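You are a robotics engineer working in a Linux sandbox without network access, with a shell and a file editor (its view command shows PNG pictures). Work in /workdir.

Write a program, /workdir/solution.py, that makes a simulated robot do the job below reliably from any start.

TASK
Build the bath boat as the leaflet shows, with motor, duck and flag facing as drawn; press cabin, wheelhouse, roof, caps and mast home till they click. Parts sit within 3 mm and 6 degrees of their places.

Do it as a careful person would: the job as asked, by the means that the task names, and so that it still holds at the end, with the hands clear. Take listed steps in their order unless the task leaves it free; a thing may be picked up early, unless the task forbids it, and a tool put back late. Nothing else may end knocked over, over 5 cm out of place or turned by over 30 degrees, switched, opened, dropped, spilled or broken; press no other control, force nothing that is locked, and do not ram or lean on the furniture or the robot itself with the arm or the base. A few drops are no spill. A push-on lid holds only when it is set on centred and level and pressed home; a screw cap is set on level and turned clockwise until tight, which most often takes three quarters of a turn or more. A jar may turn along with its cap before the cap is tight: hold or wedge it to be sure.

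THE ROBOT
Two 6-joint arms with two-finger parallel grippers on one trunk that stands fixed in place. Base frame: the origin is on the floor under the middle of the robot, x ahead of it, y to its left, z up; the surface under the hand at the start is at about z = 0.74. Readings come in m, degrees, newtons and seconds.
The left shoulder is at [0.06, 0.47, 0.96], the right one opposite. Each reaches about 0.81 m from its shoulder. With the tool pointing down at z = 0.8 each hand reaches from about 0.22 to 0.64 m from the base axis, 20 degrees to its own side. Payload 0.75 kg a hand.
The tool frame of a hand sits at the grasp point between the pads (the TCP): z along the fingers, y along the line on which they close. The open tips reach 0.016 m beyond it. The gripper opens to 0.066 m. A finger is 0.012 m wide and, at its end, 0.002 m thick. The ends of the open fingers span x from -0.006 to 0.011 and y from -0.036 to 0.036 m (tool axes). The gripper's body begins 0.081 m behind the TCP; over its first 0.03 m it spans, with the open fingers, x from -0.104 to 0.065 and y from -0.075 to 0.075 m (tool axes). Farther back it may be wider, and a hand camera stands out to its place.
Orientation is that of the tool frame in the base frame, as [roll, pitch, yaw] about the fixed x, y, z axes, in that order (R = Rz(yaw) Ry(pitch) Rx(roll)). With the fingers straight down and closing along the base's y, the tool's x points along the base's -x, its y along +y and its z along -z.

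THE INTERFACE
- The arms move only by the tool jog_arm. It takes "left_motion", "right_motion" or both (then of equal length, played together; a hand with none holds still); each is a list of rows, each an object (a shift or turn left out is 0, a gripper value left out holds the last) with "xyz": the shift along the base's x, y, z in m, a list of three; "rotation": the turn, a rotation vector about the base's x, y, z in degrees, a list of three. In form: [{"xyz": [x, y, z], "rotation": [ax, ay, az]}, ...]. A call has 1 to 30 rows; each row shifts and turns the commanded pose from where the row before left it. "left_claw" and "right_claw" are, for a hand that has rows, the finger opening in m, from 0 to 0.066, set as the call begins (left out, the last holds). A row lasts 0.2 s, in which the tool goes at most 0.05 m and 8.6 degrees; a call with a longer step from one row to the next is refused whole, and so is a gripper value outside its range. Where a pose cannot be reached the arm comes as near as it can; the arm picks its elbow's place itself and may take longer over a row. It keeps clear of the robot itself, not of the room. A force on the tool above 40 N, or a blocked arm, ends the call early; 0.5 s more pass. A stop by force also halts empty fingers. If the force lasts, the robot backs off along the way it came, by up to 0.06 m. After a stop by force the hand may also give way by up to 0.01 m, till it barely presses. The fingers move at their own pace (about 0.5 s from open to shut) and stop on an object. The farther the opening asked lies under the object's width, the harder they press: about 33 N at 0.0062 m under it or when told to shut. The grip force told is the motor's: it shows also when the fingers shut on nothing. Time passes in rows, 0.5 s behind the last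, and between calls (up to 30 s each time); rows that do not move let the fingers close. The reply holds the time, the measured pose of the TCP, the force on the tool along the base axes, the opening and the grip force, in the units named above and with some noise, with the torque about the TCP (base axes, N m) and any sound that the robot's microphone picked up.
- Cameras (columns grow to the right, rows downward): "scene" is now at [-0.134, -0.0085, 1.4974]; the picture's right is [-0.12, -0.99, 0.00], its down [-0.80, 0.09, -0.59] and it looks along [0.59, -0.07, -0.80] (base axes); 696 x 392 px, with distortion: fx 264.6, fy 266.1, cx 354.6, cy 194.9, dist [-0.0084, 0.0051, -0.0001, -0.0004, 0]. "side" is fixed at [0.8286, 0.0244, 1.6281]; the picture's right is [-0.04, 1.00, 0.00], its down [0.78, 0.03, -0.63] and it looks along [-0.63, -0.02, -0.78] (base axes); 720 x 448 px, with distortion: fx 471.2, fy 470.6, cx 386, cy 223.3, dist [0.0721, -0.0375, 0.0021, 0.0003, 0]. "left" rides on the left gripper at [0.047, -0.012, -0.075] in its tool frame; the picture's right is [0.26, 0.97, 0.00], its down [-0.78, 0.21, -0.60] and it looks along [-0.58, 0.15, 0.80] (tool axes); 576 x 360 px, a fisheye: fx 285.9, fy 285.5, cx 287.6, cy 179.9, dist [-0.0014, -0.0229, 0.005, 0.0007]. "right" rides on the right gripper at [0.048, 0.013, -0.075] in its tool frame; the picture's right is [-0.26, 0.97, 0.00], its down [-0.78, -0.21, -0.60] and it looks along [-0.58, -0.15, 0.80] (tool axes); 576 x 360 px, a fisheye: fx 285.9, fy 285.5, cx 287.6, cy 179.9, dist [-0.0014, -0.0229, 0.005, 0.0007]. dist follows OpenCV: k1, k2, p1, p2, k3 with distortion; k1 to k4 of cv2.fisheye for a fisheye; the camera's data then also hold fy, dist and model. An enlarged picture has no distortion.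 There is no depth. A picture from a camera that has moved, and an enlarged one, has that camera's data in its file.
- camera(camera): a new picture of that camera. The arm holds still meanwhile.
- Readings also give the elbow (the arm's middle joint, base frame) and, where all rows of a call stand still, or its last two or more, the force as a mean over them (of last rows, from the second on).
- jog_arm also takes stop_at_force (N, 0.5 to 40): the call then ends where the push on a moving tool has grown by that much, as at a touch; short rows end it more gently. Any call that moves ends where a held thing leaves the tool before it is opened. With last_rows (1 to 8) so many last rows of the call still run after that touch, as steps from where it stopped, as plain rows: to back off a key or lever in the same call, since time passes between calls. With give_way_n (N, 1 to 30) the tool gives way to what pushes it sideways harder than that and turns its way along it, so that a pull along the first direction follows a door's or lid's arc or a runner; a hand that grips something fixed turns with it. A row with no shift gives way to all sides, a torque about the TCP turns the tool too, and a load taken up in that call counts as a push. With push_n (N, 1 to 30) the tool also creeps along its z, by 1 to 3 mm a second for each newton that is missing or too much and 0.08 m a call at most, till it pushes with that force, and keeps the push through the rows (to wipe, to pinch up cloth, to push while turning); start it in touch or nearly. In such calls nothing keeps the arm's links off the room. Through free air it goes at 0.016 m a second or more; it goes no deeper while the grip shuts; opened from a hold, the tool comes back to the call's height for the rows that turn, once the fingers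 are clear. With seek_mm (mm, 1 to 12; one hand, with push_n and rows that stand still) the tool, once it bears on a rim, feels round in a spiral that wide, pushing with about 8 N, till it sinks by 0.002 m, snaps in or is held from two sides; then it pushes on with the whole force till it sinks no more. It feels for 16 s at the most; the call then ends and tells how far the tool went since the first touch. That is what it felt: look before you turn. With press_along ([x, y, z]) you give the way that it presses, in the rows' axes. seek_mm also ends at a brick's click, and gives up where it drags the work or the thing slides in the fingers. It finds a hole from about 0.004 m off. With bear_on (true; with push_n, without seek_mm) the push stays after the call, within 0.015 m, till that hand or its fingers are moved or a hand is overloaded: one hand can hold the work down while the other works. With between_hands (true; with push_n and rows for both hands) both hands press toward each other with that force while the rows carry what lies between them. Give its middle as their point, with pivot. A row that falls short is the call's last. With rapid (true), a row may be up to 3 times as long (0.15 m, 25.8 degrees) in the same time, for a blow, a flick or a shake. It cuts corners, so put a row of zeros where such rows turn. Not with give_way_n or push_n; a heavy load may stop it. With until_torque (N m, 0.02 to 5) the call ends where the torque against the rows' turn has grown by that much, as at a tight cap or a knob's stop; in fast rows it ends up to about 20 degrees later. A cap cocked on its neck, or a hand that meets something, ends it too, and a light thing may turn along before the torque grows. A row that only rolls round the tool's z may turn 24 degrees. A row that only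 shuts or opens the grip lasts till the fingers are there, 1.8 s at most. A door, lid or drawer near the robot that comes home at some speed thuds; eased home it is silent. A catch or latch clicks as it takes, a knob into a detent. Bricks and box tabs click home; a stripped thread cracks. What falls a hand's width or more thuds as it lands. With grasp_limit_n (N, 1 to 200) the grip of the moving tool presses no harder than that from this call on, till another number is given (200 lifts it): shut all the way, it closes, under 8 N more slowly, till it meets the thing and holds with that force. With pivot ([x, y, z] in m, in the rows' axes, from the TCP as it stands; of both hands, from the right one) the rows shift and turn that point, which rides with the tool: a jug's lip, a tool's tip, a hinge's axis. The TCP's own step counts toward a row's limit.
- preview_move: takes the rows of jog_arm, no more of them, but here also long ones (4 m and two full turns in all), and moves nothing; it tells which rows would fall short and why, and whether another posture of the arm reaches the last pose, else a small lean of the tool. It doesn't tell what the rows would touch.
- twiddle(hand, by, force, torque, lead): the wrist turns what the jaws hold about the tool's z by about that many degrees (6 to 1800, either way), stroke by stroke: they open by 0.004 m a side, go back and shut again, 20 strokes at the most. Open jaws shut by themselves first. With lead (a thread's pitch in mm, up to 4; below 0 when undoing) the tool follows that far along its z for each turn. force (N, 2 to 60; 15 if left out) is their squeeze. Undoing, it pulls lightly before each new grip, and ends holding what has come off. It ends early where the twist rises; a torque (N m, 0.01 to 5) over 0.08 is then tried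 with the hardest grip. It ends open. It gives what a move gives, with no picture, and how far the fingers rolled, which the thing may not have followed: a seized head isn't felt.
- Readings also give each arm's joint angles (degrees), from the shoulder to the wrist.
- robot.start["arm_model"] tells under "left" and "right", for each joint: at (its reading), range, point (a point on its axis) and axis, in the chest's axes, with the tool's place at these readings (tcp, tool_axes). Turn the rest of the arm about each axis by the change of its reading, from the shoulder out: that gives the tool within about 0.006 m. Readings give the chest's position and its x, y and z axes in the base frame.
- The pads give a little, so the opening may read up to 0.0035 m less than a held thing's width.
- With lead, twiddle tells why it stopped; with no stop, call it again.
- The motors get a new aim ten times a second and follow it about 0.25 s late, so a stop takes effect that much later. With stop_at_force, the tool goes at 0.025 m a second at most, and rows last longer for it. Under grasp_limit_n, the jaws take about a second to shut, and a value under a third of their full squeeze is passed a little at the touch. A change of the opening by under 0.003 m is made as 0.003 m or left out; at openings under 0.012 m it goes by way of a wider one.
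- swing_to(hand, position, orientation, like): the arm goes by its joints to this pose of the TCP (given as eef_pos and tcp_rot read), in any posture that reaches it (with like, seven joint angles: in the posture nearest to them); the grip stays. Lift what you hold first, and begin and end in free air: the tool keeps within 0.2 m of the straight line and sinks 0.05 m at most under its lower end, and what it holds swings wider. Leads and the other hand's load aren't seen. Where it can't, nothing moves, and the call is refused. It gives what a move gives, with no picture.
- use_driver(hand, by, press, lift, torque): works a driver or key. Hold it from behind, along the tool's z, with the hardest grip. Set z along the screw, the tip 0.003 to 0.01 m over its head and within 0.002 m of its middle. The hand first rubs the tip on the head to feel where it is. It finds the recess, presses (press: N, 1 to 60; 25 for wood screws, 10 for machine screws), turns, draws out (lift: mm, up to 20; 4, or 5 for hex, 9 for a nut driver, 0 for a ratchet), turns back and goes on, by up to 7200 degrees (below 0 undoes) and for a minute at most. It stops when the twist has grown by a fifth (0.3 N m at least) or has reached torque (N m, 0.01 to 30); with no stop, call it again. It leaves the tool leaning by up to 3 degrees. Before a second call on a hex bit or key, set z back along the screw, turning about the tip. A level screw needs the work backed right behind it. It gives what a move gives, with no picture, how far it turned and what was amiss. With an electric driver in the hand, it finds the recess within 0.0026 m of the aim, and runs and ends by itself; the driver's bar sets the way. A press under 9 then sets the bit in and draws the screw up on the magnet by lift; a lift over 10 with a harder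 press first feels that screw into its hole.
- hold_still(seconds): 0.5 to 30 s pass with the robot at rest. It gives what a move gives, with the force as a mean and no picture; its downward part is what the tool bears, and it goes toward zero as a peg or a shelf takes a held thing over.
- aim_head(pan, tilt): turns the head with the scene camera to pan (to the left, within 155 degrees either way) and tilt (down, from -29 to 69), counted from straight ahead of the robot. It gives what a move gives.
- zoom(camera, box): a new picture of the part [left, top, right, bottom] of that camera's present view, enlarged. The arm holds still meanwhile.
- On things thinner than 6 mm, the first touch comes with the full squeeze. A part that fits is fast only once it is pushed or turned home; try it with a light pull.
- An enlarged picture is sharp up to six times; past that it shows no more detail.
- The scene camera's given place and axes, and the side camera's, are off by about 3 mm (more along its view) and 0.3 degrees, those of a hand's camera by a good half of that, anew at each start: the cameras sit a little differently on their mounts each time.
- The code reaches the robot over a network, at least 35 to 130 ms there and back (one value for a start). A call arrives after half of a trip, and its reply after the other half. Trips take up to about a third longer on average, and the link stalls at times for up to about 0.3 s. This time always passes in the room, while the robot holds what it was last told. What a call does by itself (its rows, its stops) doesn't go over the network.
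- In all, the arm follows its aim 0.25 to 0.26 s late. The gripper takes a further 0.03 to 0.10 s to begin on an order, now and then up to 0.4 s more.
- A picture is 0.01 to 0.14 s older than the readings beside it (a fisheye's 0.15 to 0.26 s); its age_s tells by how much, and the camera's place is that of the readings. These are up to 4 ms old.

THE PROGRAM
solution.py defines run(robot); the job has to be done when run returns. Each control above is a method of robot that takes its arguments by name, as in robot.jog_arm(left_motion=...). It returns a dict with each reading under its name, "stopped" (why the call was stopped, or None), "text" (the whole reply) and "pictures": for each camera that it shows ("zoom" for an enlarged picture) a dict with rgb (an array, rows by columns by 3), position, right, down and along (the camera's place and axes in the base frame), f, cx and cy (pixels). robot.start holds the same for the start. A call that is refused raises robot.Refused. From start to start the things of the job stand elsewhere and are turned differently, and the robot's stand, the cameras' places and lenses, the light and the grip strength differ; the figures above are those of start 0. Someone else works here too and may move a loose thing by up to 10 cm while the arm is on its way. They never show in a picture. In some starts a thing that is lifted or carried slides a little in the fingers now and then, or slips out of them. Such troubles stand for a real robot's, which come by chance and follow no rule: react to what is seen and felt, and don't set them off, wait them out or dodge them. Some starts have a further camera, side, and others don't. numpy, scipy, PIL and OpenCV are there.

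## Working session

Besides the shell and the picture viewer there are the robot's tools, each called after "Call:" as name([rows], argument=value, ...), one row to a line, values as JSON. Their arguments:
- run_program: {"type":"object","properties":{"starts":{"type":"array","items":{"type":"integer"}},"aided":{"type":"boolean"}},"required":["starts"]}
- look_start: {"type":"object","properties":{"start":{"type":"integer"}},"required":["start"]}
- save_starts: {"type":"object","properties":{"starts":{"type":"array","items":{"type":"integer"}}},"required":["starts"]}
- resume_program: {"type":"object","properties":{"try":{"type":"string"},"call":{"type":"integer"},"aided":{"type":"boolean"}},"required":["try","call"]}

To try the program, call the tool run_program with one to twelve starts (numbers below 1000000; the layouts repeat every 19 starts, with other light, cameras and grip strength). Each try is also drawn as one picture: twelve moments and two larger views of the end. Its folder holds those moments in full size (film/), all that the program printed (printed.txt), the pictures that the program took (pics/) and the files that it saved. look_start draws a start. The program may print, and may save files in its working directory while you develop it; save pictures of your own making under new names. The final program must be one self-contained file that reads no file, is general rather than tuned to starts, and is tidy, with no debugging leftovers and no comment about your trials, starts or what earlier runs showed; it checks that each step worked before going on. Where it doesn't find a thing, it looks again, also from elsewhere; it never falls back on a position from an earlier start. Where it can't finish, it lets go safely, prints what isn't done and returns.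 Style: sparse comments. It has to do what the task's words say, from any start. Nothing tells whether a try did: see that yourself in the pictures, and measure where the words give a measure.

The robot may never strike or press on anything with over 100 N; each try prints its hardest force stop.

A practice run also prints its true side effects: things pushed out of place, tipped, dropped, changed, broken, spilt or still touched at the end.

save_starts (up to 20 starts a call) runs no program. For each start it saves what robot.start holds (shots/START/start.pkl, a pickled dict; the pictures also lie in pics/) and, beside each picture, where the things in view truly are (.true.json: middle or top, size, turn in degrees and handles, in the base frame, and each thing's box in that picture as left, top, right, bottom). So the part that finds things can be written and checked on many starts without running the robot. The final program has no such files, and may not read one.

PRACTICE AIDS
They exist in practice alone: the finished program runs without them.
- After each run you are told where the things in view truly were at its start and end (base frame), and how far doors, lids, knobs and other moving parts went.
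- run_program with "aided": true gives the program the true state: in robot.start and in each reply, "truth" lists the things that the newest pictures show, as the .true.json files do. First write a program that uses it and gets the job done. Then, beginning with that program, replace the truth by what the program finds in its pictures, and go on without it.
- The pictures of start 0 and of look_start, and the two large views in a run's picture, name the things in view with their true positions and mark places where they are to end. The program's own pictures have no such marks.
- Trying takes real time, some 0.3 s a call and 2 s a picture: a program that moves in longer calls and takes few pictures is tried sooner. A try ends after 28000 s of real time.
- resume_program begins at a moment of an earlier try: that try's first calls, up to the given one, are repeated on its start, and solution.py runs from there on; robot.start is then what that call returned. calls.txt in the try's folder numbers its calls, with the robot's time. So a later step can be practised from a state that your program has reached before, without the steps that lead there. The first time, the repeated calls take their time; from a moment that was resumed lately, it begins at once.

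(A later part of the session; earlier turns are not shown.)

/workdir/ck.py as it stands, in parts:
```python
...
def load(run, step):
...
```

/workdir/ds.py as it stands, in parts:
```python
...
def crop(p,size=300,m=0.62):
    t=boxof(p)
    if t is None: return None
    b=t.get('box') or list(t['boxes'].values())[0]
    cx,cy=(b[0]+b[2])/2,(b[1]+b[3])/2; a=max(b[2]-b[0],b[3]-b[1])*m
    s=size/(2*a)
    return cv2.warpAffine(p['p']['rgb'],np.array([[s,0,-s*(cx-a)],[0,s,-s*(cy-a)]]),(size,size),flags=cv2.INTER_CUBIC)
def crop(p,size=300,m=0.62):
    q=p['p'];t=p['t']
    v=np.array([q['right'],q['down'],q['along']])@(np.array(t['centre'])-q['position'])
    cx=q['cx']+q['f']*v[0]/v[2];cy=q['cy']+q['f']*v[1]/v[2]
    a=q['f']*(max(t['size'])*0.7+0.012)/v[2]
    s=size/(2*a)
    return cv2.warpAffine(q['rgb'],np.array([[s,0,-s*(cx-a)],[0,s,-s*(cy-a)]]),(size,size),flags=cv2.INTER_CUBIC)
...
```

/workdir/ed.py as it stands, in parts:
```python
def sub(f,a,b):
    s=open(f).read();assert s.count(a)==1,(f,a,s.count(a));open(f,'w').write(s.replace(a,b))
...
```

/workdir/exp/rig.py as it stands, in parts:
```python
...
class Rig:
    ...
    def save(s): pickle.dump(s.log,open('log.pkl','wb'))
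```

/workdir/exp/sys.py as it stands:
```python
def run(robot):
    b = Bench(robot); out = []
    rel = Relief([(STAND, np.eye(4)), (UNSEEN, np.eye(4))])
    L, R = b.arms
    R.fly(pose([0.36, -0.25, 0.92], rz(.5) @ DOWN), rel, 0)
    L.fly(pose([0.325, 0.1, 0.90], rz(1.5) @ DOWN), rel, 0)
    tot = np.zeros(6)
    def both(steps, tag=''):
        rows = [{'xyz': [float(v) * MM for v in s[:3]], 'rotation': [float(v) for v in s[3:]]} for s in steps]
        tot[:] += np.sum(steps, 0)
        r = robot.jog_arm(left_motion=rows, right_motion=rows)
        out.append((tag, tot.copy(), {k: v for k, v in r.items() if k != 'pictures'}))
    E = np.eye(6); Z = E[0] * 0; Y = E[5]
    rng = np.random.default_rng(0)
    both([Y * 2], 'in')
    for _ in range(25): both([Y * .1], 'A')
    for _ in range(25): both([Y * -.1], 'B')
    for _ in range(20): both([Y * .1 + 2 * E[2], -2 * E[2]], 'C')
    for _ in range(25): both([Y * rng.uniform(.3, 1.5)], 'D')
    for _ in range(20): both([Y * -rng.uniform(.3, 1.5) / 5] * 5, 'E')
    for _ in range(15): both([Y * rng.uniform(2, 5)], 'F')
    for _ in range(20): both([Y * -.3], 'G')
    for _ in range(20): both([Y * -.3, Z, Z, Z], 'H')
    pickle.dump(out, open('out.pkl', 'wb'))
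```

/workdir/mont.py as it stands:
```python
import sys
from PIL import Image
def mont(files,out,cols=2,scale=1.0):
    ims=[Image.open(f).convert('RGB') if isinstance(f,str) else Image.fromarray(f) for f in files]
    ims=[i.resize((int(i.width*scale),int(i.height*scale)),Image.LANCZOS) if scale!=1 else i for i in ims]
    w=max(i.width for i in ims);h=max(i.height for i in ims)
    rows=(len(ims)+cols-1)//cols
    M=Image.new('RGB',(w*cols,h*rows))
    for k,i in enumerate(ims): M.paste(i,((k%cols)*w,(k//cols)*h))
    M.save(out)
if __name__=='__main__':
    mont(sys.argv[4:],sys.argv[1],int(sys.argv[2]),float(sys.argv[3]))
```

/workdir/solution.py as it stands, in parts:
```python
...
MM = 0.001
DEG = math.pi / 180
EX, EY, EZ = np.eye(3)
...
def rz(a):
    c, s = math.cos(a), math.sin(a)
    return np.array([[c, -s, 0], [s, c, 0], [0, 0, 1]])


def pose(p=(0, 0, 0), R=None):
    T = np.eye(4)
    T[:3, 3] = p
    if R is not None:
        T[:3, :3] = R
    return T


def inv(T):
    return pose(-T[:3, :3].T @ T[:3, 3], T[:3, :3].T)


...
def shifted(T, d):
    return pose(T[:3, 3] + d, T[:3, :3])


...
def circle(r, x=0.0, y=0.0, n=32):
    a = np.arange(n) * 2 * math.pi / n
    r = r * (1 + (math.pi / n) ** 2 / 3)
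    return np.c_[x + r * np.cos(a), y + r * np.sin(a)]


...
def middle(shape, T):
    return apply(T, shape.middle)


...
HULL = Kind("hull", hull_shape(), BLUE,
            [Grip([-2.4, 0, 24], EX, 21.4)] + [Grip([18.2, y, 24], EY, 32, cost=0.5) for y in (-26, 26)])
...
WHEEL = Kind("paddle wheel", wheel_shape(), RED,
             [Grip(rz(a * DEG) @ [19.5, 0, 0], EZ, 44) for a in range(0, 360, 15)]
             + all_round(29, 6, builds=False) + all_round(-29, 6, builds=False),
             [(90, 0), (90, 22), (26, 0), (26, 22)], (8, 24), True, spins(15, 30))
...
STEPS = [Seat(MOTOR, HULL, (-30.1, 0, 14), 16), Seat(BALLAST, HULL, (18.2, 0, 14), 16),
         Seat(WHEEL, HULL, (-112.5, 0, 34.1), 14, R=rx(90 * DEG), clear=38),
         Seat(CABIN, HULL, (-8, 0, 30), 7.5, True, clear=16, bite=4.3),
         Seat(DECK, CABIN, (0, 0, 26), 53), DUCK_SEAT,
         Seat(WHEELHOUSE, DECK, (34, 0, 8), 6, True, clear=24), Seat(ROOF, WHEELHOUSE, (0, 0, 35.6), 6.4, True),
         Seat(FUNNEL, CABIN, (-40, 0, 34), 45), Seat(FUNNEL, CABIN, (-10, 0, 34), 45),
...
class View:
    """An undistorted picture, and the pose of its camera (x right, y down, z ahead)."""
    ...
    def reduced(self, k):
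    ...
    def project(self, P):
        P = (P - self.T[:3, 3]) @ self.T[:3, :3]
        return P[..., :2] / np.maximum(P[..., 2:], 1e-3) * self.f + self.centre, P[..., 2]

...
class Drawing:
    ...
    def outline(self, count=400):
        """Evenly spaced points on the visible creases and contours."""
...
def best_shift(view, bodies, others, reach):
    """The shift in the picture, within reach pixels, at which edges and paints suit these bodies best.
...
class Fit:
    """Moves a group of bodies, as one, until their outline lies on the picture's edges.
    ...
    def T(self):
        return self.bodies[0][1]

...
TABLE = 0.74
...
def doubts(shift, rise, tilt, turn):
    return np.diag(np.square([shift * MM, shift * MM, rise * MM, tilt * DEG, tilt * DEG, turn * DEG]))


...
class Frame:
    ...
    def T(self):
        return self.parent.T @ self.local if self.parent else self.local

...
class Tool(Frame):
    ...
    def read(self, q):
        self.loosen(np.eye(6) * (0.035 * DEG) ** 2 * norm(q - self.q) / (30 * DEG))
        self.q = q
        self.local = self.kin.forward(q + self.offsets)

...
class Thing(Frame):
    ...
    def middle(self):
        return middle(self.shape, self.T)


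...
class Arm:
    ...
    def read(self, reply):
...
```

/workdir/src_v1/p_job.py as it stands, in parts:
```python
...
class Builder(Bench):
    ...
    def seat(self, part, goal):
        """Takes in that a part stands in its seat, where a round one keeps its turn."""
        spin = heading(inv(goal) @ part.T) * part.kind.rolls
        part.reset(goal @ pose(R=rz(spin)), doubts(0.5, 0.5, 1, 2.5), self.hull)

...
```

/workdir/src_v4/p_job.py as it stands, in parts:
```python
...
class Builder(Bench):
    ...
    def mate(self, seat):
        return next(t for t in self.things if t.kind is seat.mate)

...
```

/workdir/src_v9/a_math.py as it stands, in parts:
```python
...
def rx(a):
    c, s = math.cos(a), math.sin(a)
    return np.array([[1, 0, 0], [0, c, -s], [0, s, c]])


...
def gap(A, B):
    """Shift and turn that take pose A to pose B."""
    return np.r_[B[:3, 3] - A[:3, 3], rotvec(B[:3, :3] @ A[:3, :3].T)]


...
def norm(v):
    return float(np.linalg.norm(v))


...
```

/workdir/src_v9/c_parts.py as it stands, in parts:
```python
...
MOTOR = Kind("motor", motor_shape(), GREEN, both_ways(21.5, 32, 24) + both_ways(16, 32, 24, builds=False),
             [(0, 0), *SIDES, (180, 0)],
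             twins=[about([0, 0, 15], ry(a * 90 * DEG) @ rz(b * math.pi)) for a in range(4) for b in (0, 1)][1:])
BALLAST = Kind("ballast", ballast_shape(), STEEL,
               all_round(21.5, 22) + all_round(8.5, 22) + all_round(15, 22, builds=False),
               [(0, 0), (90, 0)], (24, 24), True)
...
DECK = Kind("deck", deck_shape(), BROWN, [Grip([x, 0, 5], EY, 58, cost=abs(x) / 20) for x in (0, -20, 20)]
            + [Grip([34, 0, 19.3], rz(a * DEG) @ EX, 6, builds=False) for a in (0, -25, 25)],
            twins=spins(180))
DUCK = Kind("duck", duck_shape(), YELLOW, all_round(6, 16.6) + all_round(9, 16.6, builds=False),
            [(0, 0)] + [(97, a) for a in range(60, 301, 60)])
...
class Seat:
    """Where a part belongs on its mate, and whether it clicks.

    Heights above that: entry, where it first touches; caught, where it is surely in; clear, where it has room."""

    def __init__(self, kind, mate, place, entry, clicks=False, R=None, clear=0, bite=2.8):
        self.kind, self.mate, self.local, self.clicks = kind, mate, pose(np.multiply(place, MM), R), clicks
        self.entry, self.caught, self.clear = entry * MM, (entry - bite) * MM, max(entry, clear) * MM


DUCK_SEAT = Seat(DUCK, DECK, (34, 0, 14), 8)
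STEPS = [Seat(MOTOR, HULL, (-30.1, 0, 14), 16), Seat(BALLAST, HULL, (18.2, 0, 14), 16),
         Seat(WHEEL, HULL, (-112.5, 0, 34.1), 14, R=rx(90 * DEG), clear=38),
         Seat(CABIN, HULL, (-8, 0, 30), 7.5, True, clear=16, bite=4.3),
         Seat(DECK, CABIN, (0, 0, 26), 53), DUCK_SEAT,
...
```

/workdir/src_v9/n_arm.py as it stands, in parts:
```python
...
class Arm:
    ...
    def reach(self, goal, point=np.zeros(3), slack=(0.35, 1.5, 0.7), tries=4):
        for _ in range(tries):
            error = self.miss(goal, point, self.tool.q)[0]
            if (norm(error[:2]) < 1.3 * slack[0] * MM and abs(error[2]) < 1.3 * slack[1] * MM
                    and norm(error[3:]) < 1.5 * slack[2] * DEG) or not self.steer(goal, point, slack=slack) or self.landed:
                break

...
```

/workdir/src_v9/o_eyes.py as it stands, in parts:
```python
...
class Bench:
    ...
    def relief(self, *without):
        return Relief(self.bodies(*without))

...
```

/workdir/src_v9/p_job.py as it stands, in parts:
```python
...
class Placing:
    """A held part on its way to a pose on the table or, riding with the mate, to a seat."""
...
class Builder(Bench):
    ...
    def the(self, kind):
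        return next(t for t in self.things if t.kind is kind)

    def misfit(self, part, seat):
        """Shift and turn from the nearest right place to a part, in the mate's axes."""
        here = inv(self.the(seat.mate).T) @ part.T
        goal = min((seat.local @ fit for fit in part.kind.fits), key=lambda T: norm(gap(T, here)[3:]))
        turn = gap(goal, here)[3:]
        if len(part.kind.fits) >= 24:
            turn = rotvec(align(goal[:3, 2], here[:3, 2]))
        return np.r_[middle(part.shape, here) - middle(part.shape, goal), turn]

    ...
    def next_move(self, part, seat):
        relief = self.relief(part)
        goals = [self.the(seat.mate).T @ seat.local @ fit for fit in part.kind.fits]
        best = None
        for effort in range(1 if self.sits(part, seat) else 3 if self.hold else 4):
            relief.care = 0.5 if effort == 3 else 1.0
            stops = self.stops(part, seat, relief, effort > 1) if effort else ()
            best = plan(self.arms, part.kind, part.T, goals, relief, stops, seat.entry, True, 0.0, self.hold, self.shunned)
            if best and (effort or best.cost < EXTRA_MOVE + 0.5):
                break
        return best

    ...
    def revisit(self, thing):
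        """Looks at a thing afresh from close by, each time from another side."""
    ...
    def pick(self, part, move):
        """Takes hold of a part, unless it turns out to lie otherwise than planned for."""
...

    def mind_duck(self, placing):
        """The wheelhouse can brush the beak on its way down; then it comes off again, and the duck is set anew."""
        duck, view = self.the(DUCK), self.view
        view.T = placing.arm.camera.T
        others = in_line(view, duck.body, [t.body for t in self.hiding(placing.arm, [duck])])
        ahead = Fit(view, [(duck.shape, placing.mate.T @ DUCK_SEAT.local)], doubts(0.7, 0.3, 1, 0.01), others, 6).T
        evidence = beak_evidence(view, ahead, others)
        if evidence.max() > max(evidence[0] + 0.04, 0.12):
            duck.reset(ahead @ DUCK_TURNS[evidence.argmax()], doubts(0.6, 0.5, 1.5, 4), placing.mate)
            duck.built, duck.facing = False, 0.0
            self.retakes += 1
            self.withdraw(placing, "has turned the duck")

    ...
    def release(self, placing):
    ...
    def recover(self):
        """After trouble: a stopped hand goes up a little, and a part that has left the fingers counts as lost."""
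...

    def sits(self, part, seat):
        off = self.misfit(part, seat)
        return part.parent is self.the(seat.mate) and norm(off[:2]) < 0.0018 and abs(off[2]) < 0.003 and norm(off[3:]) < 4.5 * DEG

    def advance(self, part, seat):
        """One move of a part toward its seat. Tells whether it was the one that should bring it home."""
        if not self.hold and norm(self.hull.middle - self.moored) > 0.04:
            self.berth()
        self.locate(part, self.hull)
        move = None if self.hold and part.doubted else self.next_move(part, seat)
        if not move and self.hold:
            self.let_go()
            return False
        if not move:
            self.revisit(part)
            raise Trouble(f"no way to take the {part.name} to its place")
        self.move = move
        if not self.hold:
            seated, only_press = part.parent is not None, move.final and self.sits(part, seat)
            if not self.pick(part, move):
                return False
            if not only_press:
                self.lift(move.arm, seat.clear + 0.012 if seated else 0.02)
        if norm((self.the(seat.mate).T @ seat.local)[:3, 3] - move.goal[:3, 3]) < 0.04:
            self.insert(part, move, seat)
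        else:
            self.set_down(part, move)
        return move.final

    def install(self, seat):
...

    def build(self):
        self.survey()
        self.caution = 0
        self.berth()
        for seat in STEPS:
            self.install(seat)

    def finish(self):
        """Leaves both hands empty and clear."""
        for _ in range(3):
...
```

```bash
cd /workdir && export OMP_NUM_THREADS=1 OPENBLAS_NUM_THREADS=1 && cat > wheel3.py <<'E'
import sys,json,glob,numpy as np
from PIL import Image
exec(open('solution.py').read())
def pic(p):
    d=json.load(open(p+'.json')); d['rgb']=np.array(Image.open(p+'.png').convert('RGB')); return d
run=sys.argv[1]; x,y,yaw=map(float,sys.argv[2].split(','))
ims=[]
for n in sys.argv[3:]:
    v=View(pic(f'runs/{run}/pics/{n}_zoom'))
    H0=pose([0,0,0],rz(yaw*DEG)); H0=shifted(H0,np.r_[x*MM,y*MM,TABLE]-middle(HULL.shape,H0)*[1,1,0])
    nb=int(n)>400
    def grp(H): return [(HULL.shape,H)]+[(s.kind.shape,H@s.local) for s in (STEPS[3:4] if nb else STEPS[:2])]
    wheel=lambda H,a=0:(WHEEL.shape,H@STEPS[2].local@pose(R=rz(a*DEG)))
    best=None
    for dy in (-6,0,6):
      for dz in (-.008,0,.008):
        H=shifted(H0@pose(R=rz(dy*DEG)),dz*EZ)
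        g=best_shift(v.reduced(5),grp(H),[wheel(H)],18)[1][0][1]
        f=Fit(v,grp(g),doubts(8,8,4,4),[wheel(g)],24); f=Fit(v,grp(f.T),doubts(4,4,2,2),[wheel(f.T)],8)
        if best is None or f.edges>best.edges: best=f
    H=best.T
    fw=max((Fit(v,[wheel(H,a)],doubts(3,1,3,2),grp(H),12) for a in range(0,45,7)),key=lambda f:f.edges)
    print(n,'hull e%.2f n%d wheel e%.2f n%d'%(best.edges,best.length,fw.edges,fw.length),((inv(H)@fw.T)[:3,3]*1e3-[-112.5,0,34.1]).round(1),'axle',(fw.T[:3,2]@H[:3,:3]/DEG).round(1)[[0,2]])
    im=v.rgb.copy()
    for f in (best,fw):
        for p in v.project(f.outline.P)[0]: cv2.circle(im,(int(p[0]),int(p[1])),1,(0,255,0),-1)
    ims.append(im)
from mont import mont
mont(ims,'t.png',3,0.8)
E
python3 wheel3.py 036_start82 283,-6,-87 372 376 380 416; cd runs/036_start82/pics; python3 ../../../mont.py ../../../t2.png 6 0.4 $(for n in 416 444 468 488 497 533 538 556 588 631 671 704 744 782 791 823 833 866 904 947 957 966; do echo ${n}_zoom.png; done)
```

```text
372 hull e0.58 n300 wheel e0.60 n300 [0.2 0.7 0.7] axle [-0.4  0.6]
376 hull e0.50 n300 wheel e0.51 n300 [-0.3  0.8  0.1] axle [-1.   0.3]
380 hull e0.12 n143 wheel e0.09 n300 [-6.   1.4 -1.8] axle [-0.7 -3.7]
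416 hull e0.69 n300 wheel e0.00 n0 [ 0.  0. -0.] axle [-0.  0.]
```

View /workdir/t2.png

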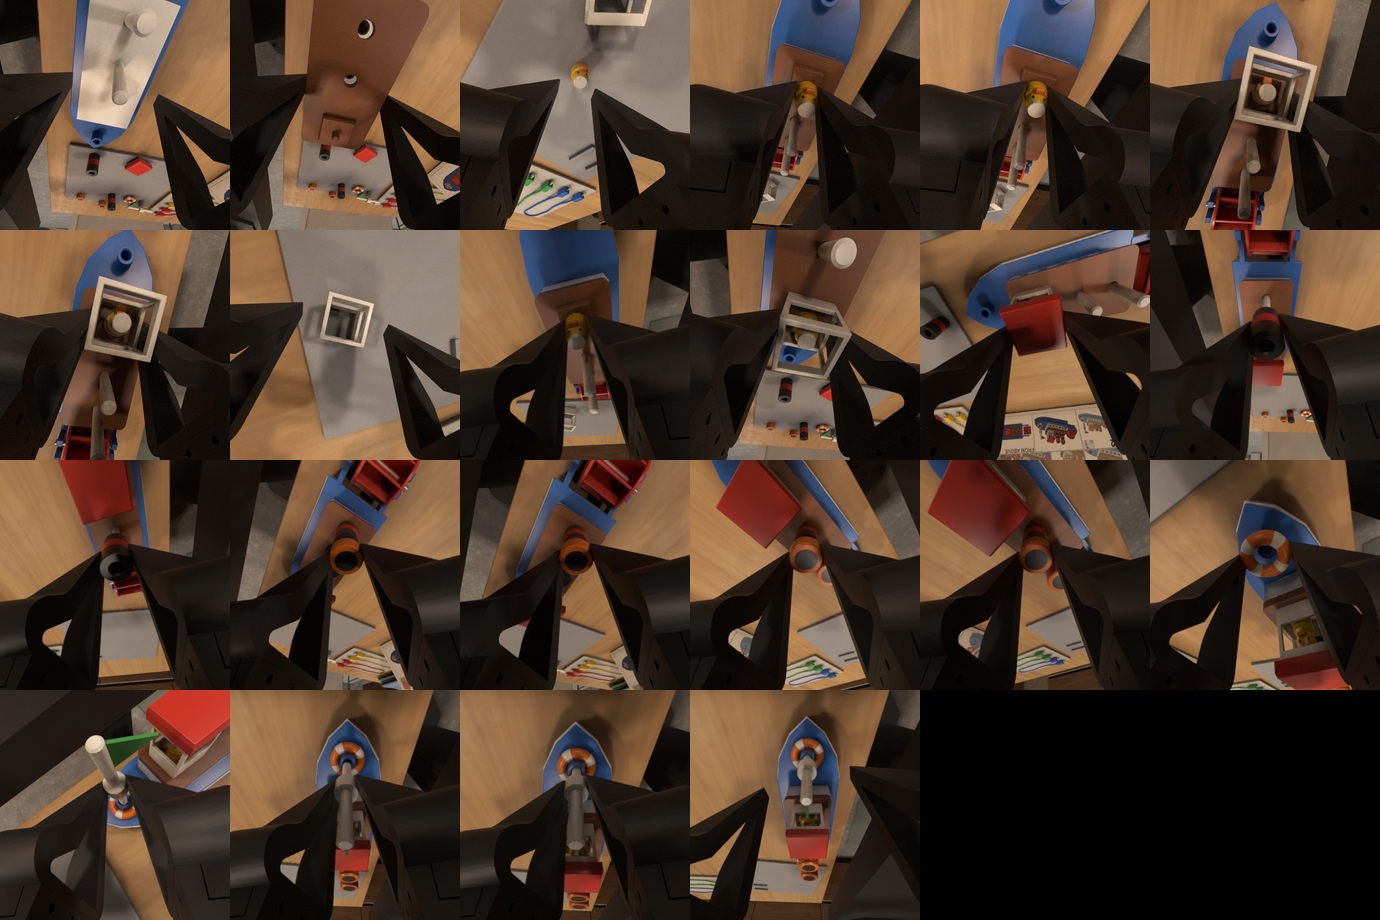

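```bash
cd /workdir && export OMP_NUM_THREADS=1 OPENBLAS_NUM_THREADS=1 && sed -i 's/STEPS\[3:4\] if nb else STEPS\[:2\])\]/STEPS[3:4] if nb else STEPS[:2])]+[(DECK.shape,H@STEPS[3].local@STEPS[4].local)]*(int(n)>455)/' wheel3.py && cd runs/036_start82/pics && python3 ../../../mont.py ../../../t2.png 7 0.34 $(for n in 372 376 421 425 437 459 481 505 527 530 533 538 546 566 577 583 596 618 622 625 639 658 680 698 701 704 718 738 741 757 776 779 782 791 800 817 841 860 879 898 917 941; do echo ${n}_zoom.png; done); cd /workdir; python3 wheel3.py 036_start82 283,-6,-87 527 530 533 538 698 701 718 776 779 782 791 800
```

```text
527 hull e0.34 n300 wheel e0.56 n300 [0.7 0.6 0.3] axle [0.3 0.6]
530 hull e0.34 n300 wheel e0.57 n300 [0.9 0.6 0.4] axle [0.4 0.7]
533 hull e0.34 n300 wheel e0.48 n300 [2.6 0.5 0.6] axle [1.  0.9]
538 hull e0.36 n300 wheel e0.43 n232 [ 1.   0.3 -1.1] axle [0.7 0.8]
698 hull e0.32 n300 wheel e0.57 n300 [0.1 1.9 2. ] axle [-0.6  0.7]
701 hull e0.33 n300 wheel e0.60 n300 [-0.   2.1  1.7] axle [-0.8  0.3]
718 hull e0.45 n300 wheel e0.56 n300 [-0.4  2.6  0.4] axle [-0.4  0.3]
776 hull e0.35 n300 wheel e0.55 n300 [-0.3  2.8  0.8] axle [-0.1  0.5]
779 hull e0.35 n300 wheel e0.54 n300 [-0.2  2.7  0.9] axle [-0.2  0.7]
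782 hull e0.35 n300 wheel e0.53 n300 [-0.2  2.8  0.8] axle [-0.2  0.8]
791 hull e0.32 n300 wheel e0.54 n300 [-0.3  3.   1.4] axle [-0.2  0.5]
800 hull e0.37 n300 wheel e0.54 n300 [-0.3  2.8  1.6] axle [-0.   0.4]
```

View /workdir/t.png

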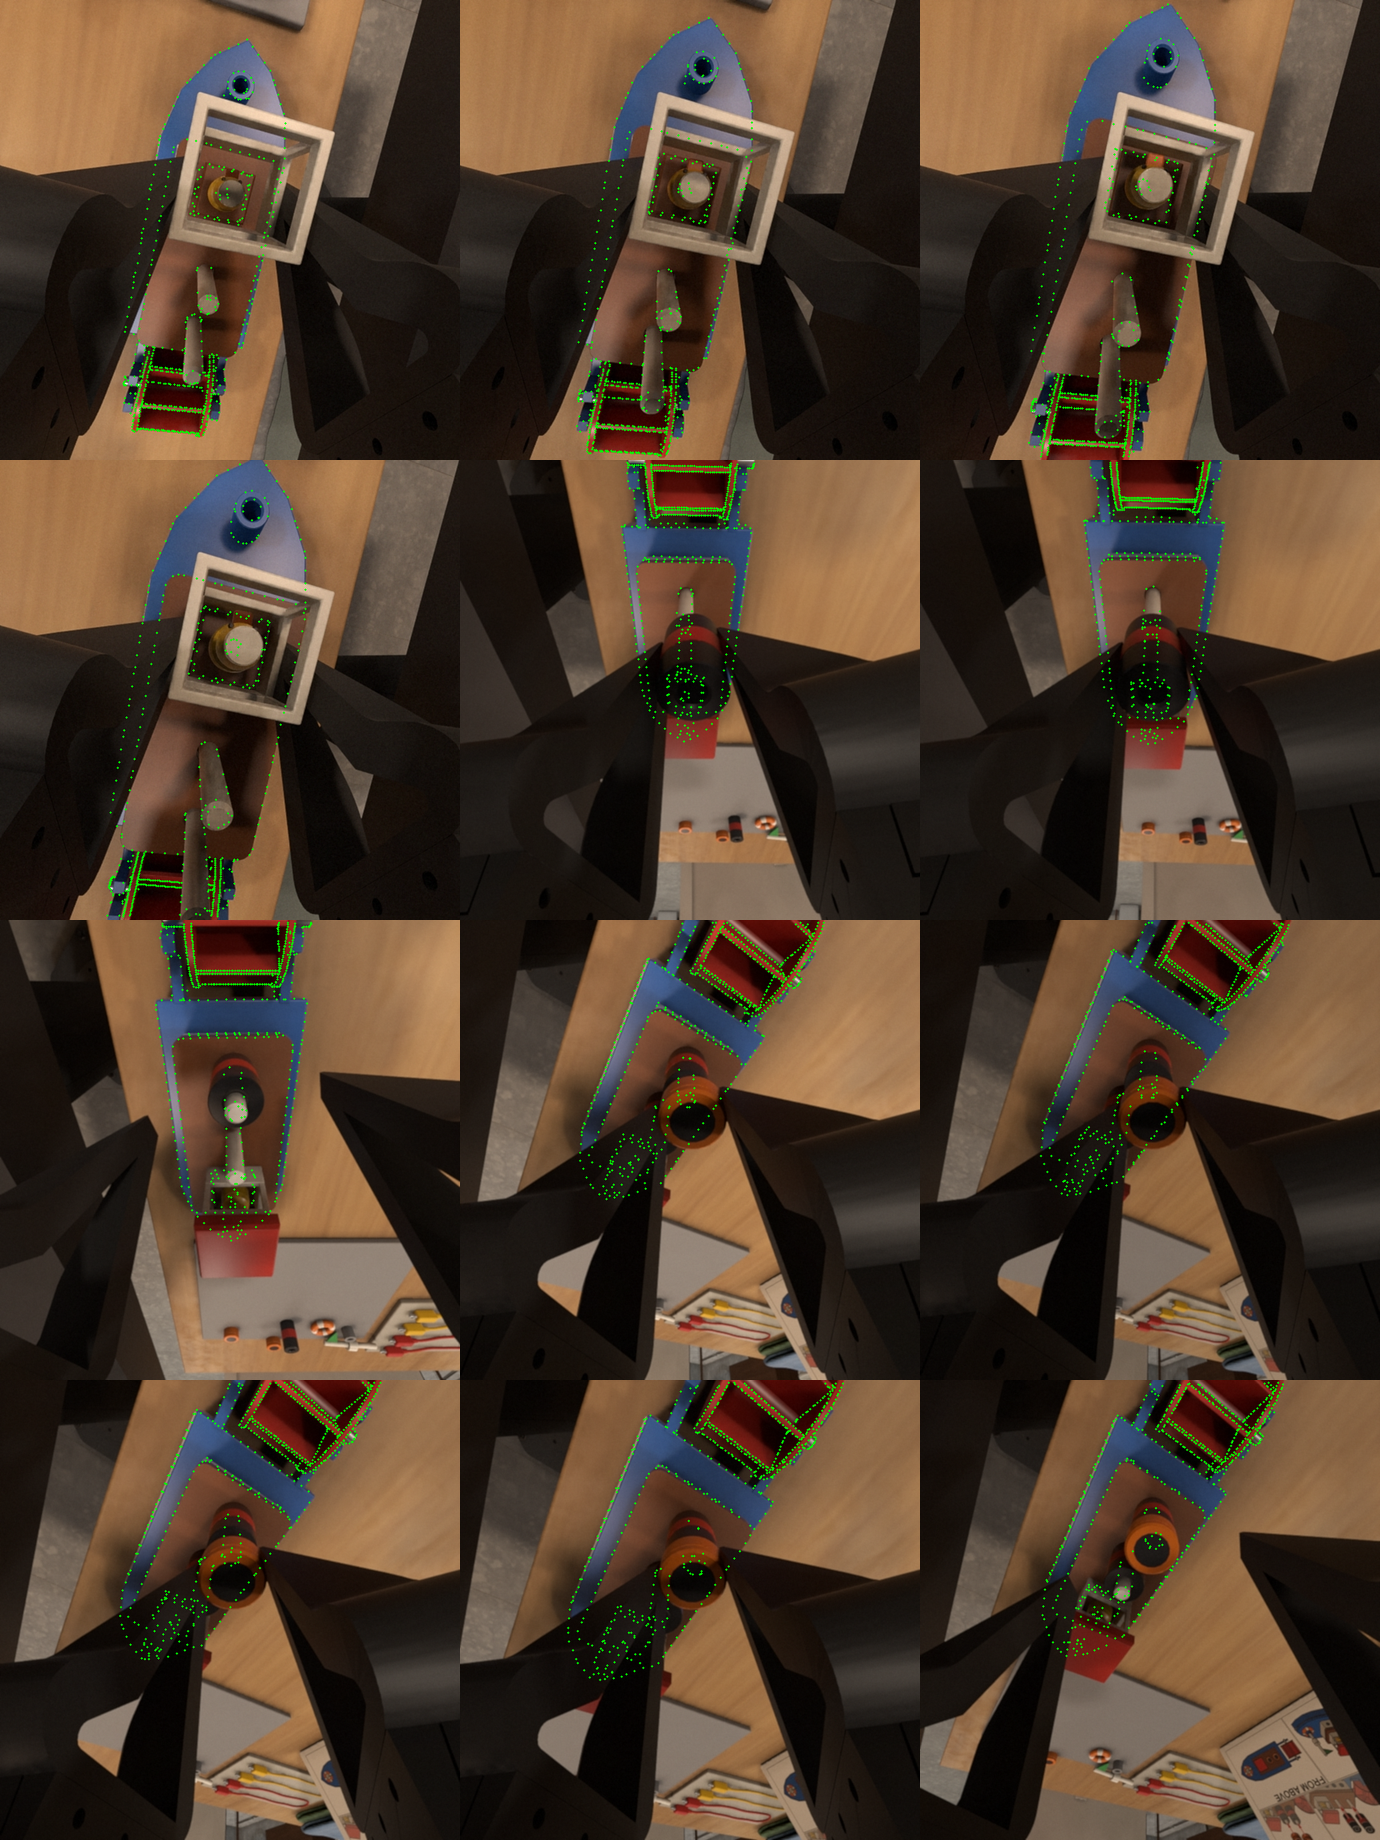

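```bash
cd /workdir && sed -n 95,235p src/m_plan.py; sed -n 188,222p src/c_parts.py; sed -n 108,138p src/l_belief.py
```

```text
            setattr(more, name, np.concatenate([column, [T if name == "T" else column[like]]]))
        return more

    @staticmethod
    def clear(kind, T, width, play):
        x, y, z = apply(inv(T), surface(kind.shape, 2.5)).T / MM
        near = (z < 17) & (np.abs(y) > width / MM / 2 + 0.4)
        x0, x1, inner, outer = (np.interp(z[near], FINGER[:, 0], FINGER[:, k]) for k in range(1, 5))
        out = np.abs(y[near]) - width / MM / 2
        touches = (x[near] > x0 - 1) & (x[near] < x1 + 1) & (out > inner + 0.4 + 1.6 * (kind is HULL))
        return z.min() > -60 and not np.any(touches & (out < outer + play / MM + 1))


grasps_of = functools.lru_cache(None)(Grasps)


def beyond(value, start, scale):
    return np.maximum((value - start) / scale, 0) ** 2


def posture_cost(tool, T):
    q, kin = tool.joints_for(T), tool.kin
    bend = q[:, 2] - kin.crook + min(0, tool.offsets[2])
    pitch = q[:, 4] + min(0, tool.offsets[4])
    ok = np.all((q > kin.low + 7 * DEG) & (q < kin.high - 7 * DEG), 1) & (np.abs(q[:, 0]) < 120 * DEG)
    ok &= (bend > 22 * DEG) & (pitch > 15 * DEG) & (np.abs(q[:, 3]) < 150 * DEG)
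    cost = (0.8 * beyond(bend, 45 * DEG, -23 * DEG) + 0.6 * beyond(pitch, 35 * DEG, -15 * DEG)
            + 0.3 * beyond(np.abs(q[:, 3]), 0, 90 * DEG) + 0.2 * beyond(np.abs(q[:, 5]), 90 * DEG, 90 * DEG))
    return np.where(ok, cost, np.inf)


def room_cost(relief, side, T, width, play):
    """Infinite where the hand would touch something, else the more the tighter it is."""
    wide = (width / 2 + play)[:, None, None]
    tips = np.concatenate([placed(T, TIPS[0], TIPS[1] * w) for w in (wide, width[:, None, None] / 2)], 1)
    tips = relief.clearance(tips, 2, 4, 9)
    shanks = relief.clearance(placed(T, SHANKS[0], SHANKS[1] * wide), 4, 7, 13)
    housing = relief.clearance(placed(T, housing_points(side)), 10, 15, 24)
    tight = [(a < least) | (b < 2 * least) | (c < over) for a, b, c, least, over in
             zip(tips, shanks, housing, (0.0008, 0.001, 0.002), (0.005, 0.009, 0.016))]
    return np.where(tight[0], np.inf, 1.5 * tight[1] + 0.3 * tight[2])


def grasp_costs(arm, grasps, poses, relief, lift=0.03, seated=False, wanted=True):
    """What it costs an arm to hold a part at each of these poses with each grasp."""
    poses = np.array(poses)
    lean = np.arccos(-(poses[:, 2, :3] @ grasps.T[:, :3, 2].T).clip(-1, 1))
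    slope = np.arcsin(np.abs(poses[:, 2, :3] @ grasps.T[:, :3, 1].T).clip(0, 1))
    i, j = np.nonzero((lean < 62 * DEG) & (slope < 28 * DEG) & wanted & (grasps.builds | (not seated)))
    T = poses[i] @ grasps.T[j]
    cost = np.maximum(posture_cost(arm.tool, T), posture_cost(arm.tool, pose(lift * EZ) @ T))
    cost += (5 if seated else 1) * beyond(lean[i, j], 0, 45 * DEG) + beyond(slope[i, j], 0, 20 * DEG) + grasps.cost[j]
    open_ones = np.flatnonzero(np.isfinite(cost))
    for k in np.array_split(open_ones, len(open_ones) // 300 + 1):
        cost[k] += room_cost(relief, arm.side, T[k], grasps.width[j[k]], grasps.play[j[k]])
    table = np.full(lean.shape, np.inf)
    table[i, j] = cost
    return table


class Move:
    def __init__(self, arm, grasps, index, goal, final, cost):
        self.arm, self.index, self.goal, self.final, self.cost = arm, index, goal, final, cost
        self.grasp, self.width = grasps.T[index], grasps.width[index]
        self.opening = self.width + 2 * grasps.play[index]
        self.pinch = np.array([PINCH, 0, grasps.depth[index]])


def plan(arms, kind, start, goals, relief, stops=(), entry=0.0, seated=False, goal_costs=0.0, hold=None, shunned=()):
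    """The first move on the cheapest way from the start to one of the goals, maybe by way of stops, or None.

    hold: the move whose grasp is already made. shunned: moves that went wrong."""
    grasps = grasps_of(kind)
    if hold:
        actual = inv(hold.arm.held.local)
        slid = gap(actual, grasps.T[hold.index])[:3]
        grasps = grasps.with_one_more(hold.index, shifted(actual, unit(slid) * min(norm(slid), 0.003)))
    n = len(grasps.T)

    def costs(poses, wanted=True, **more):
        wanted = np.broadcast_to(wanted, n * len(arms)).reshape(-1, n)
        return np.hstack([grasp_costs(arm, grasps, poses, relief, wanted=w, **more) for arm, w in zip(arms, wanted)])

    if hold:
        first = np.where(np.arange(n * len(arms)) == n * arms.index(hold.arm) + n - 1, 0, np.inf)
    else:
        first = costs([start])[0]
    if np.isinf(first).all():
        return None
    alike = np.zeros((len(arms), n))
    for move in shunned:
        alike[arms.index(move.arm)] += 1.5 * ((grasps.T[:, :3, :3] * move.grasp[:3, :3]).sum((1, 2)) > 2.6)
    last = costs(goals, True if len(stops) else np.isfinite(first), lift=entry + 0.02, seated=seated)
    tables, places = [last + np.reshape(goal_costs, (-1, 1)) + alike.ravel()], [goals]
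    if len(stops):
        between = costs(stops)
        for _ in range(2):
            tables.append(between + (between + tables[-1].min(0)).min(1)[:, None] + EXTRA_MOVE)
            places.append(stops)
    totals = [table + first + (0 if hold else alike.ravel()) for table in tables]
    k = int(np.argmin([total.min() for total in totals]))
    i, j = np.unravel_index(totals[k].argmin(), totals[k].shape)
    if np.isinf(totals[k][i, j]):
        return None
    move = Move(arms[j // n], grasps, j % n, places[k][i], k == 0, totals[k][i, j])
    move.index = hold.index if hold else move.index
    return move


def levelled(kind, down):
    """The nearest direction that points down when a part lies flat."""
    ways = [EZ, -EZ] + ([unit(down * [1, 1, 0])] if kind.rolls else [EX, -EX, EY, -EY])
    return max(ways, key=lambda way: way @ down)


def resting(shape, down, yaw, spot):
    R = rz(yaw) @ align(down, -EZ)
    return pose([*(spot - R @ shape.middle)[:2], spot[2] - (shape.convex @ R[2]).min()], R)


def free_spots(arms, relief, inside, radius, count=4):
    """Level, open places on the table for setting a part down, some for each arm."""
    P = np.dstack(np.meshgrid(np.arange(0.24, 0.6, 0.01), np.arange(-0.6, 0.6, 0.01), [0.0])).reshape(-1, 3)
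    P = P[inside(P)]
    cells = relief.cells(P)
    P[:, 2] = relief.maps[0].take(cells)
    low = relief.maps[0] < BOARD_TOP + 0.003
    room = cv2.distanceTransform(low.astype(np.uint8), cv2.DIST_L2, 3).take(cells) * MM
    level_enough = relief.flat_round().take(cells) > radius + 0.008
    spots = []
    for arm in arms:
        reach = np.linalg.norm((P - arm.kin.shoulder)[:, :2], axis=1)
        cost = beyond(room - radius, 0.07, -0.035) + beyond(reach, 0.42, 0.08) + beyond(reach, 0.34, -0.08)
        cost[~level_enough | (reach > 0.62)] = np.inf
        for _ in range(count):
            if np.isfinite(cost).any():
                spots.append(P[cost.argmin()])
                cost[np.linalg.norm(P - spots[-1], axis=1) < 0.06] = np.inf
    return spots


        self.builds, self.cost = builds, cost


def all_round(z, width, **more):
    return [Grip([0, 0, z], rz(a * DEG) @ EY, width, **more) for a in range(0, 180, 15)]


def both_ways(z, along_x, along_y, **more):
    return [Grip([0, 0, z], EX, along_x, **more), Grip([0, 0, z], EY, along_y, **more)]


class Kind:
    """rests: how it can lie, best way first. folds: turns about z in which it looks the same, and in which it fits.

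    twins: turns after which it looks nearly the same."""

    def __init__(self, name, shape, paint, grips=(), rests=((0, 0),), folds=(1, 1), flips=False, twins=()):
        self.name, self.shape, self.paint, self.grips = name, shape.done(), paint, grips
        self.rests = [tipped(*rest) for rest in rests]
        self.folds, self.twins, self.rolls = folds[0], twins, len(grips) >= 12
        self.fits = [pose(R=rz(2 * math.pi * k / folds[1])) for k in range(folds[1])]
        if flips:
            self.fits += [S @ about(self.shape.middle / MM, rx(math.pi)) for S in self.fits]


def spins(*degrees):
    return [pose(R=rz(a * DEG)) for a in degrees]


SIDES = [(90, a) for a in range(0, 360, 90)]
HULL = Kind("hull", hull_shape(), BLUE,
            [Grip([-2.4, 0, 24], EX, 21.4)] + [Grip([18.2, y, 24], EY, 32, cost=0.5) for y in (-26, 26)])
TOWED_HULL = Kind("hull", hull_shape(), BLUE,
                  [Grip([90.4, 0, 41], rz(a * DEG) @ EY, 15.6) for a in range(0, 180, 15)]
                  + [Grip([x, y, 26], EY, 5.9, cost=0.5) for x in (-90, -104, -120) for y in (-29.15, 29.15)])
    def at(self, q):
        return self.parent.T @ self.kin.forward(q + self.offsets)

    def joints_for(self, T):
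        return self.kin.solve(inv(self.parent.T) @ T) - self.offsets


class Thing(Frame):
    """known: it is where it is believed to be. placed: it has been seen at all. sure: no twin pose is likelier."""

    def __init__(self, belief, kind):
        super().__init__(belief, np.eye(4), np.eye(6), pivot=kind.shape.middle)
        self.kind, self.shape, self.name = kind, kind.shape, kind.name
        self.known = self.placed = self.sure = self.doubted = self.rested = self.built = self.snapped = False
        self.wrong, self.facing, self.missed = [], 0.0, False

    def rides_on(self, other):
        return self.parent is other or (isinstance(self.parent, Thing) and self.parent.rides_on(other))

    def loosen(self, doubt):
        axis = self.local[:3, 2] * (self.kind.folds == 24)
        keep = block_diag(np.eye(3), np.eye(3) - np.outer(axis, axis))
        super().loosen(keep @ doubt @ keep)

    @property
    def body(self):
        return self.shape, self.T

    @property
    def middle(self):
        return middle(self.shape, self.T)
```

```bash
cd /workdir && python3 - <<'E'
from ed import *
sub('src/c_parts.py','''    Heights above that: entry, where it first touches; caught, where it is surely in; clear, where it has room."""

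    def __init__(self, kind, mate, place, entry, clicks=False, R=None, clear=0, bite=2.8):''',
'''    Heights above that: entry, where it first touches; caught, where it is surely in; clear, where it has room.
    play: how far it can slide there across the boat."""

    def __init__(self, kind, mate, place, entry, clicks=False, R=None, clear=0, bite=2.8, play=0):''')
sub('src/c_parts.py','''        self.entry, self.caught, self.clear = entry * MM, (entry - bite) * MM, max(entry, clear) * MM
''','''        self.entry, self.caught, self.clear, self.play = np.multiply([entry, entry - bite, max(entry, clear), play], MM)
''')
sub('src/c_parts.py','''DUCK_SEAT = Seat(DUCK, DECK, (34, 0, 14), 8)
STEPS = [Seat(MOTOR, HULL, (-30.1, 0, 14), 16), Seat(BALLAST, HULL, (18.2, 0, 14), 16),
         Seat(WHEEL, HULL, (-112.5, 0, 34.1), 14, R=rx(90 * DEG), clear=38),
''','''WHEEL_SEAT = Seat(WHEEL, HULL, (-112.5, 0, 34.1), 14, R=rx(90 * DEG), clear=38, play=4.2)
DUCK_SEAT = Seat(DUCK, DECK, (34, 0, 14), 8)
STEPS = [Seat(MOTOR, HULL, (-30.1, 0, 14), 16), Seat(BALLAST, HULL, (18.2, 0, 14), 16), WHEEL_SEAT,
''')
f='src/p_job.py'
sub(f,'''    def misfit(self, part, seat):
        """Shift and turn from the nearest right place to a part, in the mate's axes."""
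        here = inv(self.the(seat.mate).T) @ part.T
        goal = min((seat.local @ fit for fit in part.kind.fits), key=lambda T: norm(gap(T, here)[3:]))
''','''    def places(self, seat):
        return [self.the(seat.mate).T @ seat.local @ fit for fit in seat.kind.fits]

    def nearest_place(self, part, seat):
        return min(self.places(seat), key=lambda T: norm(gap(T, part.T)[3:]))

    def misfit(self, part, seat):
        """Shift and turn from the nearest right place to a part, in the mate's axes."""
        here, goal = (inv(self.the(seat.mate).T) @ T for T in (part.T, self.nearest_place(part, seat)))
''')
sub(f,'''        relief = self.relief(part)
        goals = [self.the(seat.mate).T @ seat.local @ fit for fit in part.kind.fits]
        best = None
        for effort in range(1 if self.sits(part, seat) else 3 if self.hold else 4):
''','''        relief, stays, best = self.relief(part), self.sits(part, seat, seat.play), None
        goals = [self.nearest_place(part, seat)] if stays and seat.play else self.places(seat)
        for effort in range(1 if stays else 3 if self.hold else 4):
''')
sub(f,'''    def sits(self, part, seat):
        off = self.misfit(part, seat)
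        return part.parent is self.the(seat.mate) and norm(off[:2]) < 0.0018 and abs(off[2]) < 0.003 and norm(off[3:]) < 4.5 * DEG
''','''    def sits(self, part, seat, play=0.0):
        off = self.misfit(part, seat)
        near = norm(off[:2]) < 0.0018 + play and abs(off[2]) < 0.003 and norm(off[3:]) < 4.5 * DEG
        return near and part.parent is self.the(seat.mate)
''')
sub(f,'''            seated, only_press = part.parent is not None, move.final and self.sits(part, seat)
            if not self.pick(part, move):
                return False
            if not only_press:
''','''            seated, stays = part.parent is not None, move.final and self.sits(part, seat, seat.play)
            if not self.pick(part, move):
                return False
            if stays and seat.play:
                self.slide(Placing(part, move, seat, self.the(seat.mate)))
                return True
            if not stays:
''')
sub(f,'''    def mind_duck(self, placing):''','''    def slide(self, placing):
        """Moves a part across to the middle of its seat."""
        arm, across = placing.arm, placing.mate.T[:3, 1]
        arm.reach(shifted(arm.tool.T, -across * (across @ placing.offset)), placing.move.pinch, (0.35, 0.7, 0.7), 3)
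        self.release(placing)

    def mind_duck(self, placing):''')
sub(f,'''    def build(self):''','''    def mind_wheel(self):
        """The paddle wheel can creep along its axle while the boat is worked on."""
        wheel = self.the(WHEEL)
        wheel.built = wheel.sure = False
        for _ in range(3):
            try:
                if wheel.known and not wheel.sure:
                    self.revisit(wheel)
            except Trouble:
                self.recover()
        wheel.built = wheel.known and abs(self.misfit(wheel, WHEEL_SEAT)[1]) < 0.0018
        if not wheel.built:
            self.install(WHEEL_SEAT)

    def build(self):''')
sub(f,'''            self.install(seat)

    def finish''','''            self.install(seat)
        self.mind_wheel()

    def finish''')
E
diff -r src_v9 src | head -120; ls runs/034_start70 | grep ck; cat ck.py | head -30; ls exp; cd runs/036_start82/pics && python3 - <<'E'
from PIL import Image
M=Image.new('RGB',(1200,600))
for k,n in enumerate((533,538)):
    M.paste(Image.open(f'{n}_zoom.png').convert('RGB').crop((210,140,390,320)).resize((600,600),Image.LANCZOS),(600*k,0))
M.save('/workdir/t.png')
E
```

```text
diff -r src_v9/c_parts.py src/c_parts.py
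261c261,262
<     Heights above that: entry, where it first touches; caught, where it is surely in; clear, where it has room."""
---
>     Heights above that: entry, where it first touches; caught, where it is surely in; clear, where it has room.
>     play: how far it can slide there across the boat."""
263c264
<     def __init__(self, kind, mate, place, entry, clicks=False, R=None, clear=0, bite=2.8):
---
>     def __init__(self, kind, mate, place, entry, clicks=False, R=None, clear=0, bite=2.8, play=0):
265c266
<         self.entry, self.caught, self.clear = entry * MM, (entry - bite) * MM, max(entry, clear) * MM
---
>         self.entry, self.caught, self.clear, self.play = np.multiply([entry, entry - bite, max(entry, clear), play], MM)
267a269
> WHEEL_SEAT = Seat(WHEEL, HULL, (-112.5, 0, 34.1), 14, R=rx(90 * DEG), clear=38, play=4.2)
269,270c271
< STEPS = [Seat(MOTOR, HULL, (-30.1, 0, 14), 16), Seat(BALLAST, HULL, (18.2, 0, 14), 16),
<          Seat(WHEEL, HULL, (-112.5, 0, 34.1), 14, R=rx(90 * DEG), clear=38),
---
> STEPS = [Seat(MOTOR, HULL, (-30.1, 0, 14), 16), Seat(BALLAST, HULL, (18.2, 0, 14), 16), WHEEL_SEAT,
diff -r src_v9/p_job.py src/p_job.py
55a56,61
>     def places(self, seat):
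>         return [self.the(seat.mate).T @ seat.local @ fit for fit in seat.kind.fits]
> 
>     def nearest_place(self, part, seat):
>         return min(self.places(seat), key=lambda T: norm(gap(T, part.T)[3:]))
> 
58,59c64
<         here = inv(self.the(seat.mate).T) @ part.T
<         goal = min((seat.local @ fit for fit in part.kind.fits), key=lambda T: norm(gap(T, here)[3:]))
---
>         here, goal = (inv(self.the(seat.mate).T) @ T for T in (part.T, self.nearest_place(part, seat)))
79,82c84,86
<         relief = self.relief(part)
<         goals = [self.the(seat.mate).T @ seat.local @ fit for fit in part.kind.fits]
<         best = None
<         for effort in range(1 if self.sits(part, seat) else 3 if self.hold else 4):
---
>         relief, stays, best = self.relief(part), self.sits(part, seat, seat.play), None
>         goals = [self.nearest_place(part, seat)] if stays and seat.play else self.places(seat)
>         for effort in range(1 if stays else 3 if self.hold else 4):
271a276,281
>     def slide(self, placing):
>         """Moves a part across to the middle of its seat."""
>         arm, across = placing.arm, placing.mate.T[:3, 1]
>         arm.reach(shifted(arm.tool.T, -across * (across @ placing.offset)), placing.move.pinch, (0.35, 0.7, 0.7), 3)
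>         self.release(placing)
> 
461c471
<     def sits(self, part, seat):
---
>     def sits(self, part, seat, play=0.0):
463c473,474
<         return part.parent is self.the(seat.mate) and norm(off[:2]) < 0.0018 and abs(off[2]) < 0.003 and norm(off[3:]) < 4.5 * DEG
---
>         near = norm(off[:2]) < 0.0018 + play and abs(off[2]) < 0.003 and norm(off[3:]) < 4.5 * DEG
>         return near and part.parent is self.the(seat.mate)
479c490
<             seated, only_press = part.parent is not None, move.final and self.sits(part, seat)
---
>             seated, stays = part.parent is not None, move.final and self.sits(part, seat, seat.play)
482c493,496
<             if not only_press:
---
>             if stays and seat.play:
>                 self.slide(Placing(part, move, seat, self.the(seat.mate)))
>                 return True
>             if not stays:
510a525,538
>     def mind_wheel(self):
>         """The paddle wheel can creep along its axle while the boat is worked on."""
>         wheel = self.the(WHEEL)
>         wheel.built = wheel.sure = False
>         for _ in range(3):
>             try:
>                 if wheel.known and not wheel.sure:
>                     self.revisit(wheel)
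>             except Trouble:
>                 self.recover()
>         wheel.built = wheel.known and abs(self.misfit(wheel, WHEEL_SEAT)[1]) < 0.0018
>         if not wheel.built:
>             self.install(WHEEL_SEAT)
> 
516a545
>         self.mind_wheel()
ck00.pkl
ck01.pkl
ck02.pkl
ck03.pkl
ck04.pkl
ck05.pkl
ck06.pkl
ck07.pkl
ck08.pkl
ck09.pkl
ck10.pkl
ck11.pkl
ck12.pkl
ck13.pkl
import pickle, sys, os, glob, numpy as np
G = {'__name__': 'sol'}
src = ''.join(open(f).read() for f in sorted(glob.glob('/workdir/src/*.py')))
exec(compile(src, 'sol', 'exec'), G); globals().update({k: v for k, v in G.items() if not k.startswith('__')})
np.set_printoptions(precision=2, suppress=True, linewidth=200)
def load(run, step):
    d = {'robot': None}
    for n, v in G.items():
        d[n] = v
        if isinstance(v, Kind): d[n + '.shape'] = v.shape
    for i, v in enumerate(BOARDS): d[f'B{i}'] = v; d[f'B{i}.shape'] = v.shape
    class U(pickle.Unpickler):
        def persistent_load(self, n): return d[n]
    return U(open(f'/workdir/runs/{run}/ck{step:02d}.pkl', 'rb')).load()[0]
all.py
bench.py
collect.py
ctl.py
e_fit_old.py
ik.py
limit.py
pmodels.py
redo.py
rig.py
still.py
survey.py
sys.py
tiny.py
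tour.py
tow.py
wheel.py
```

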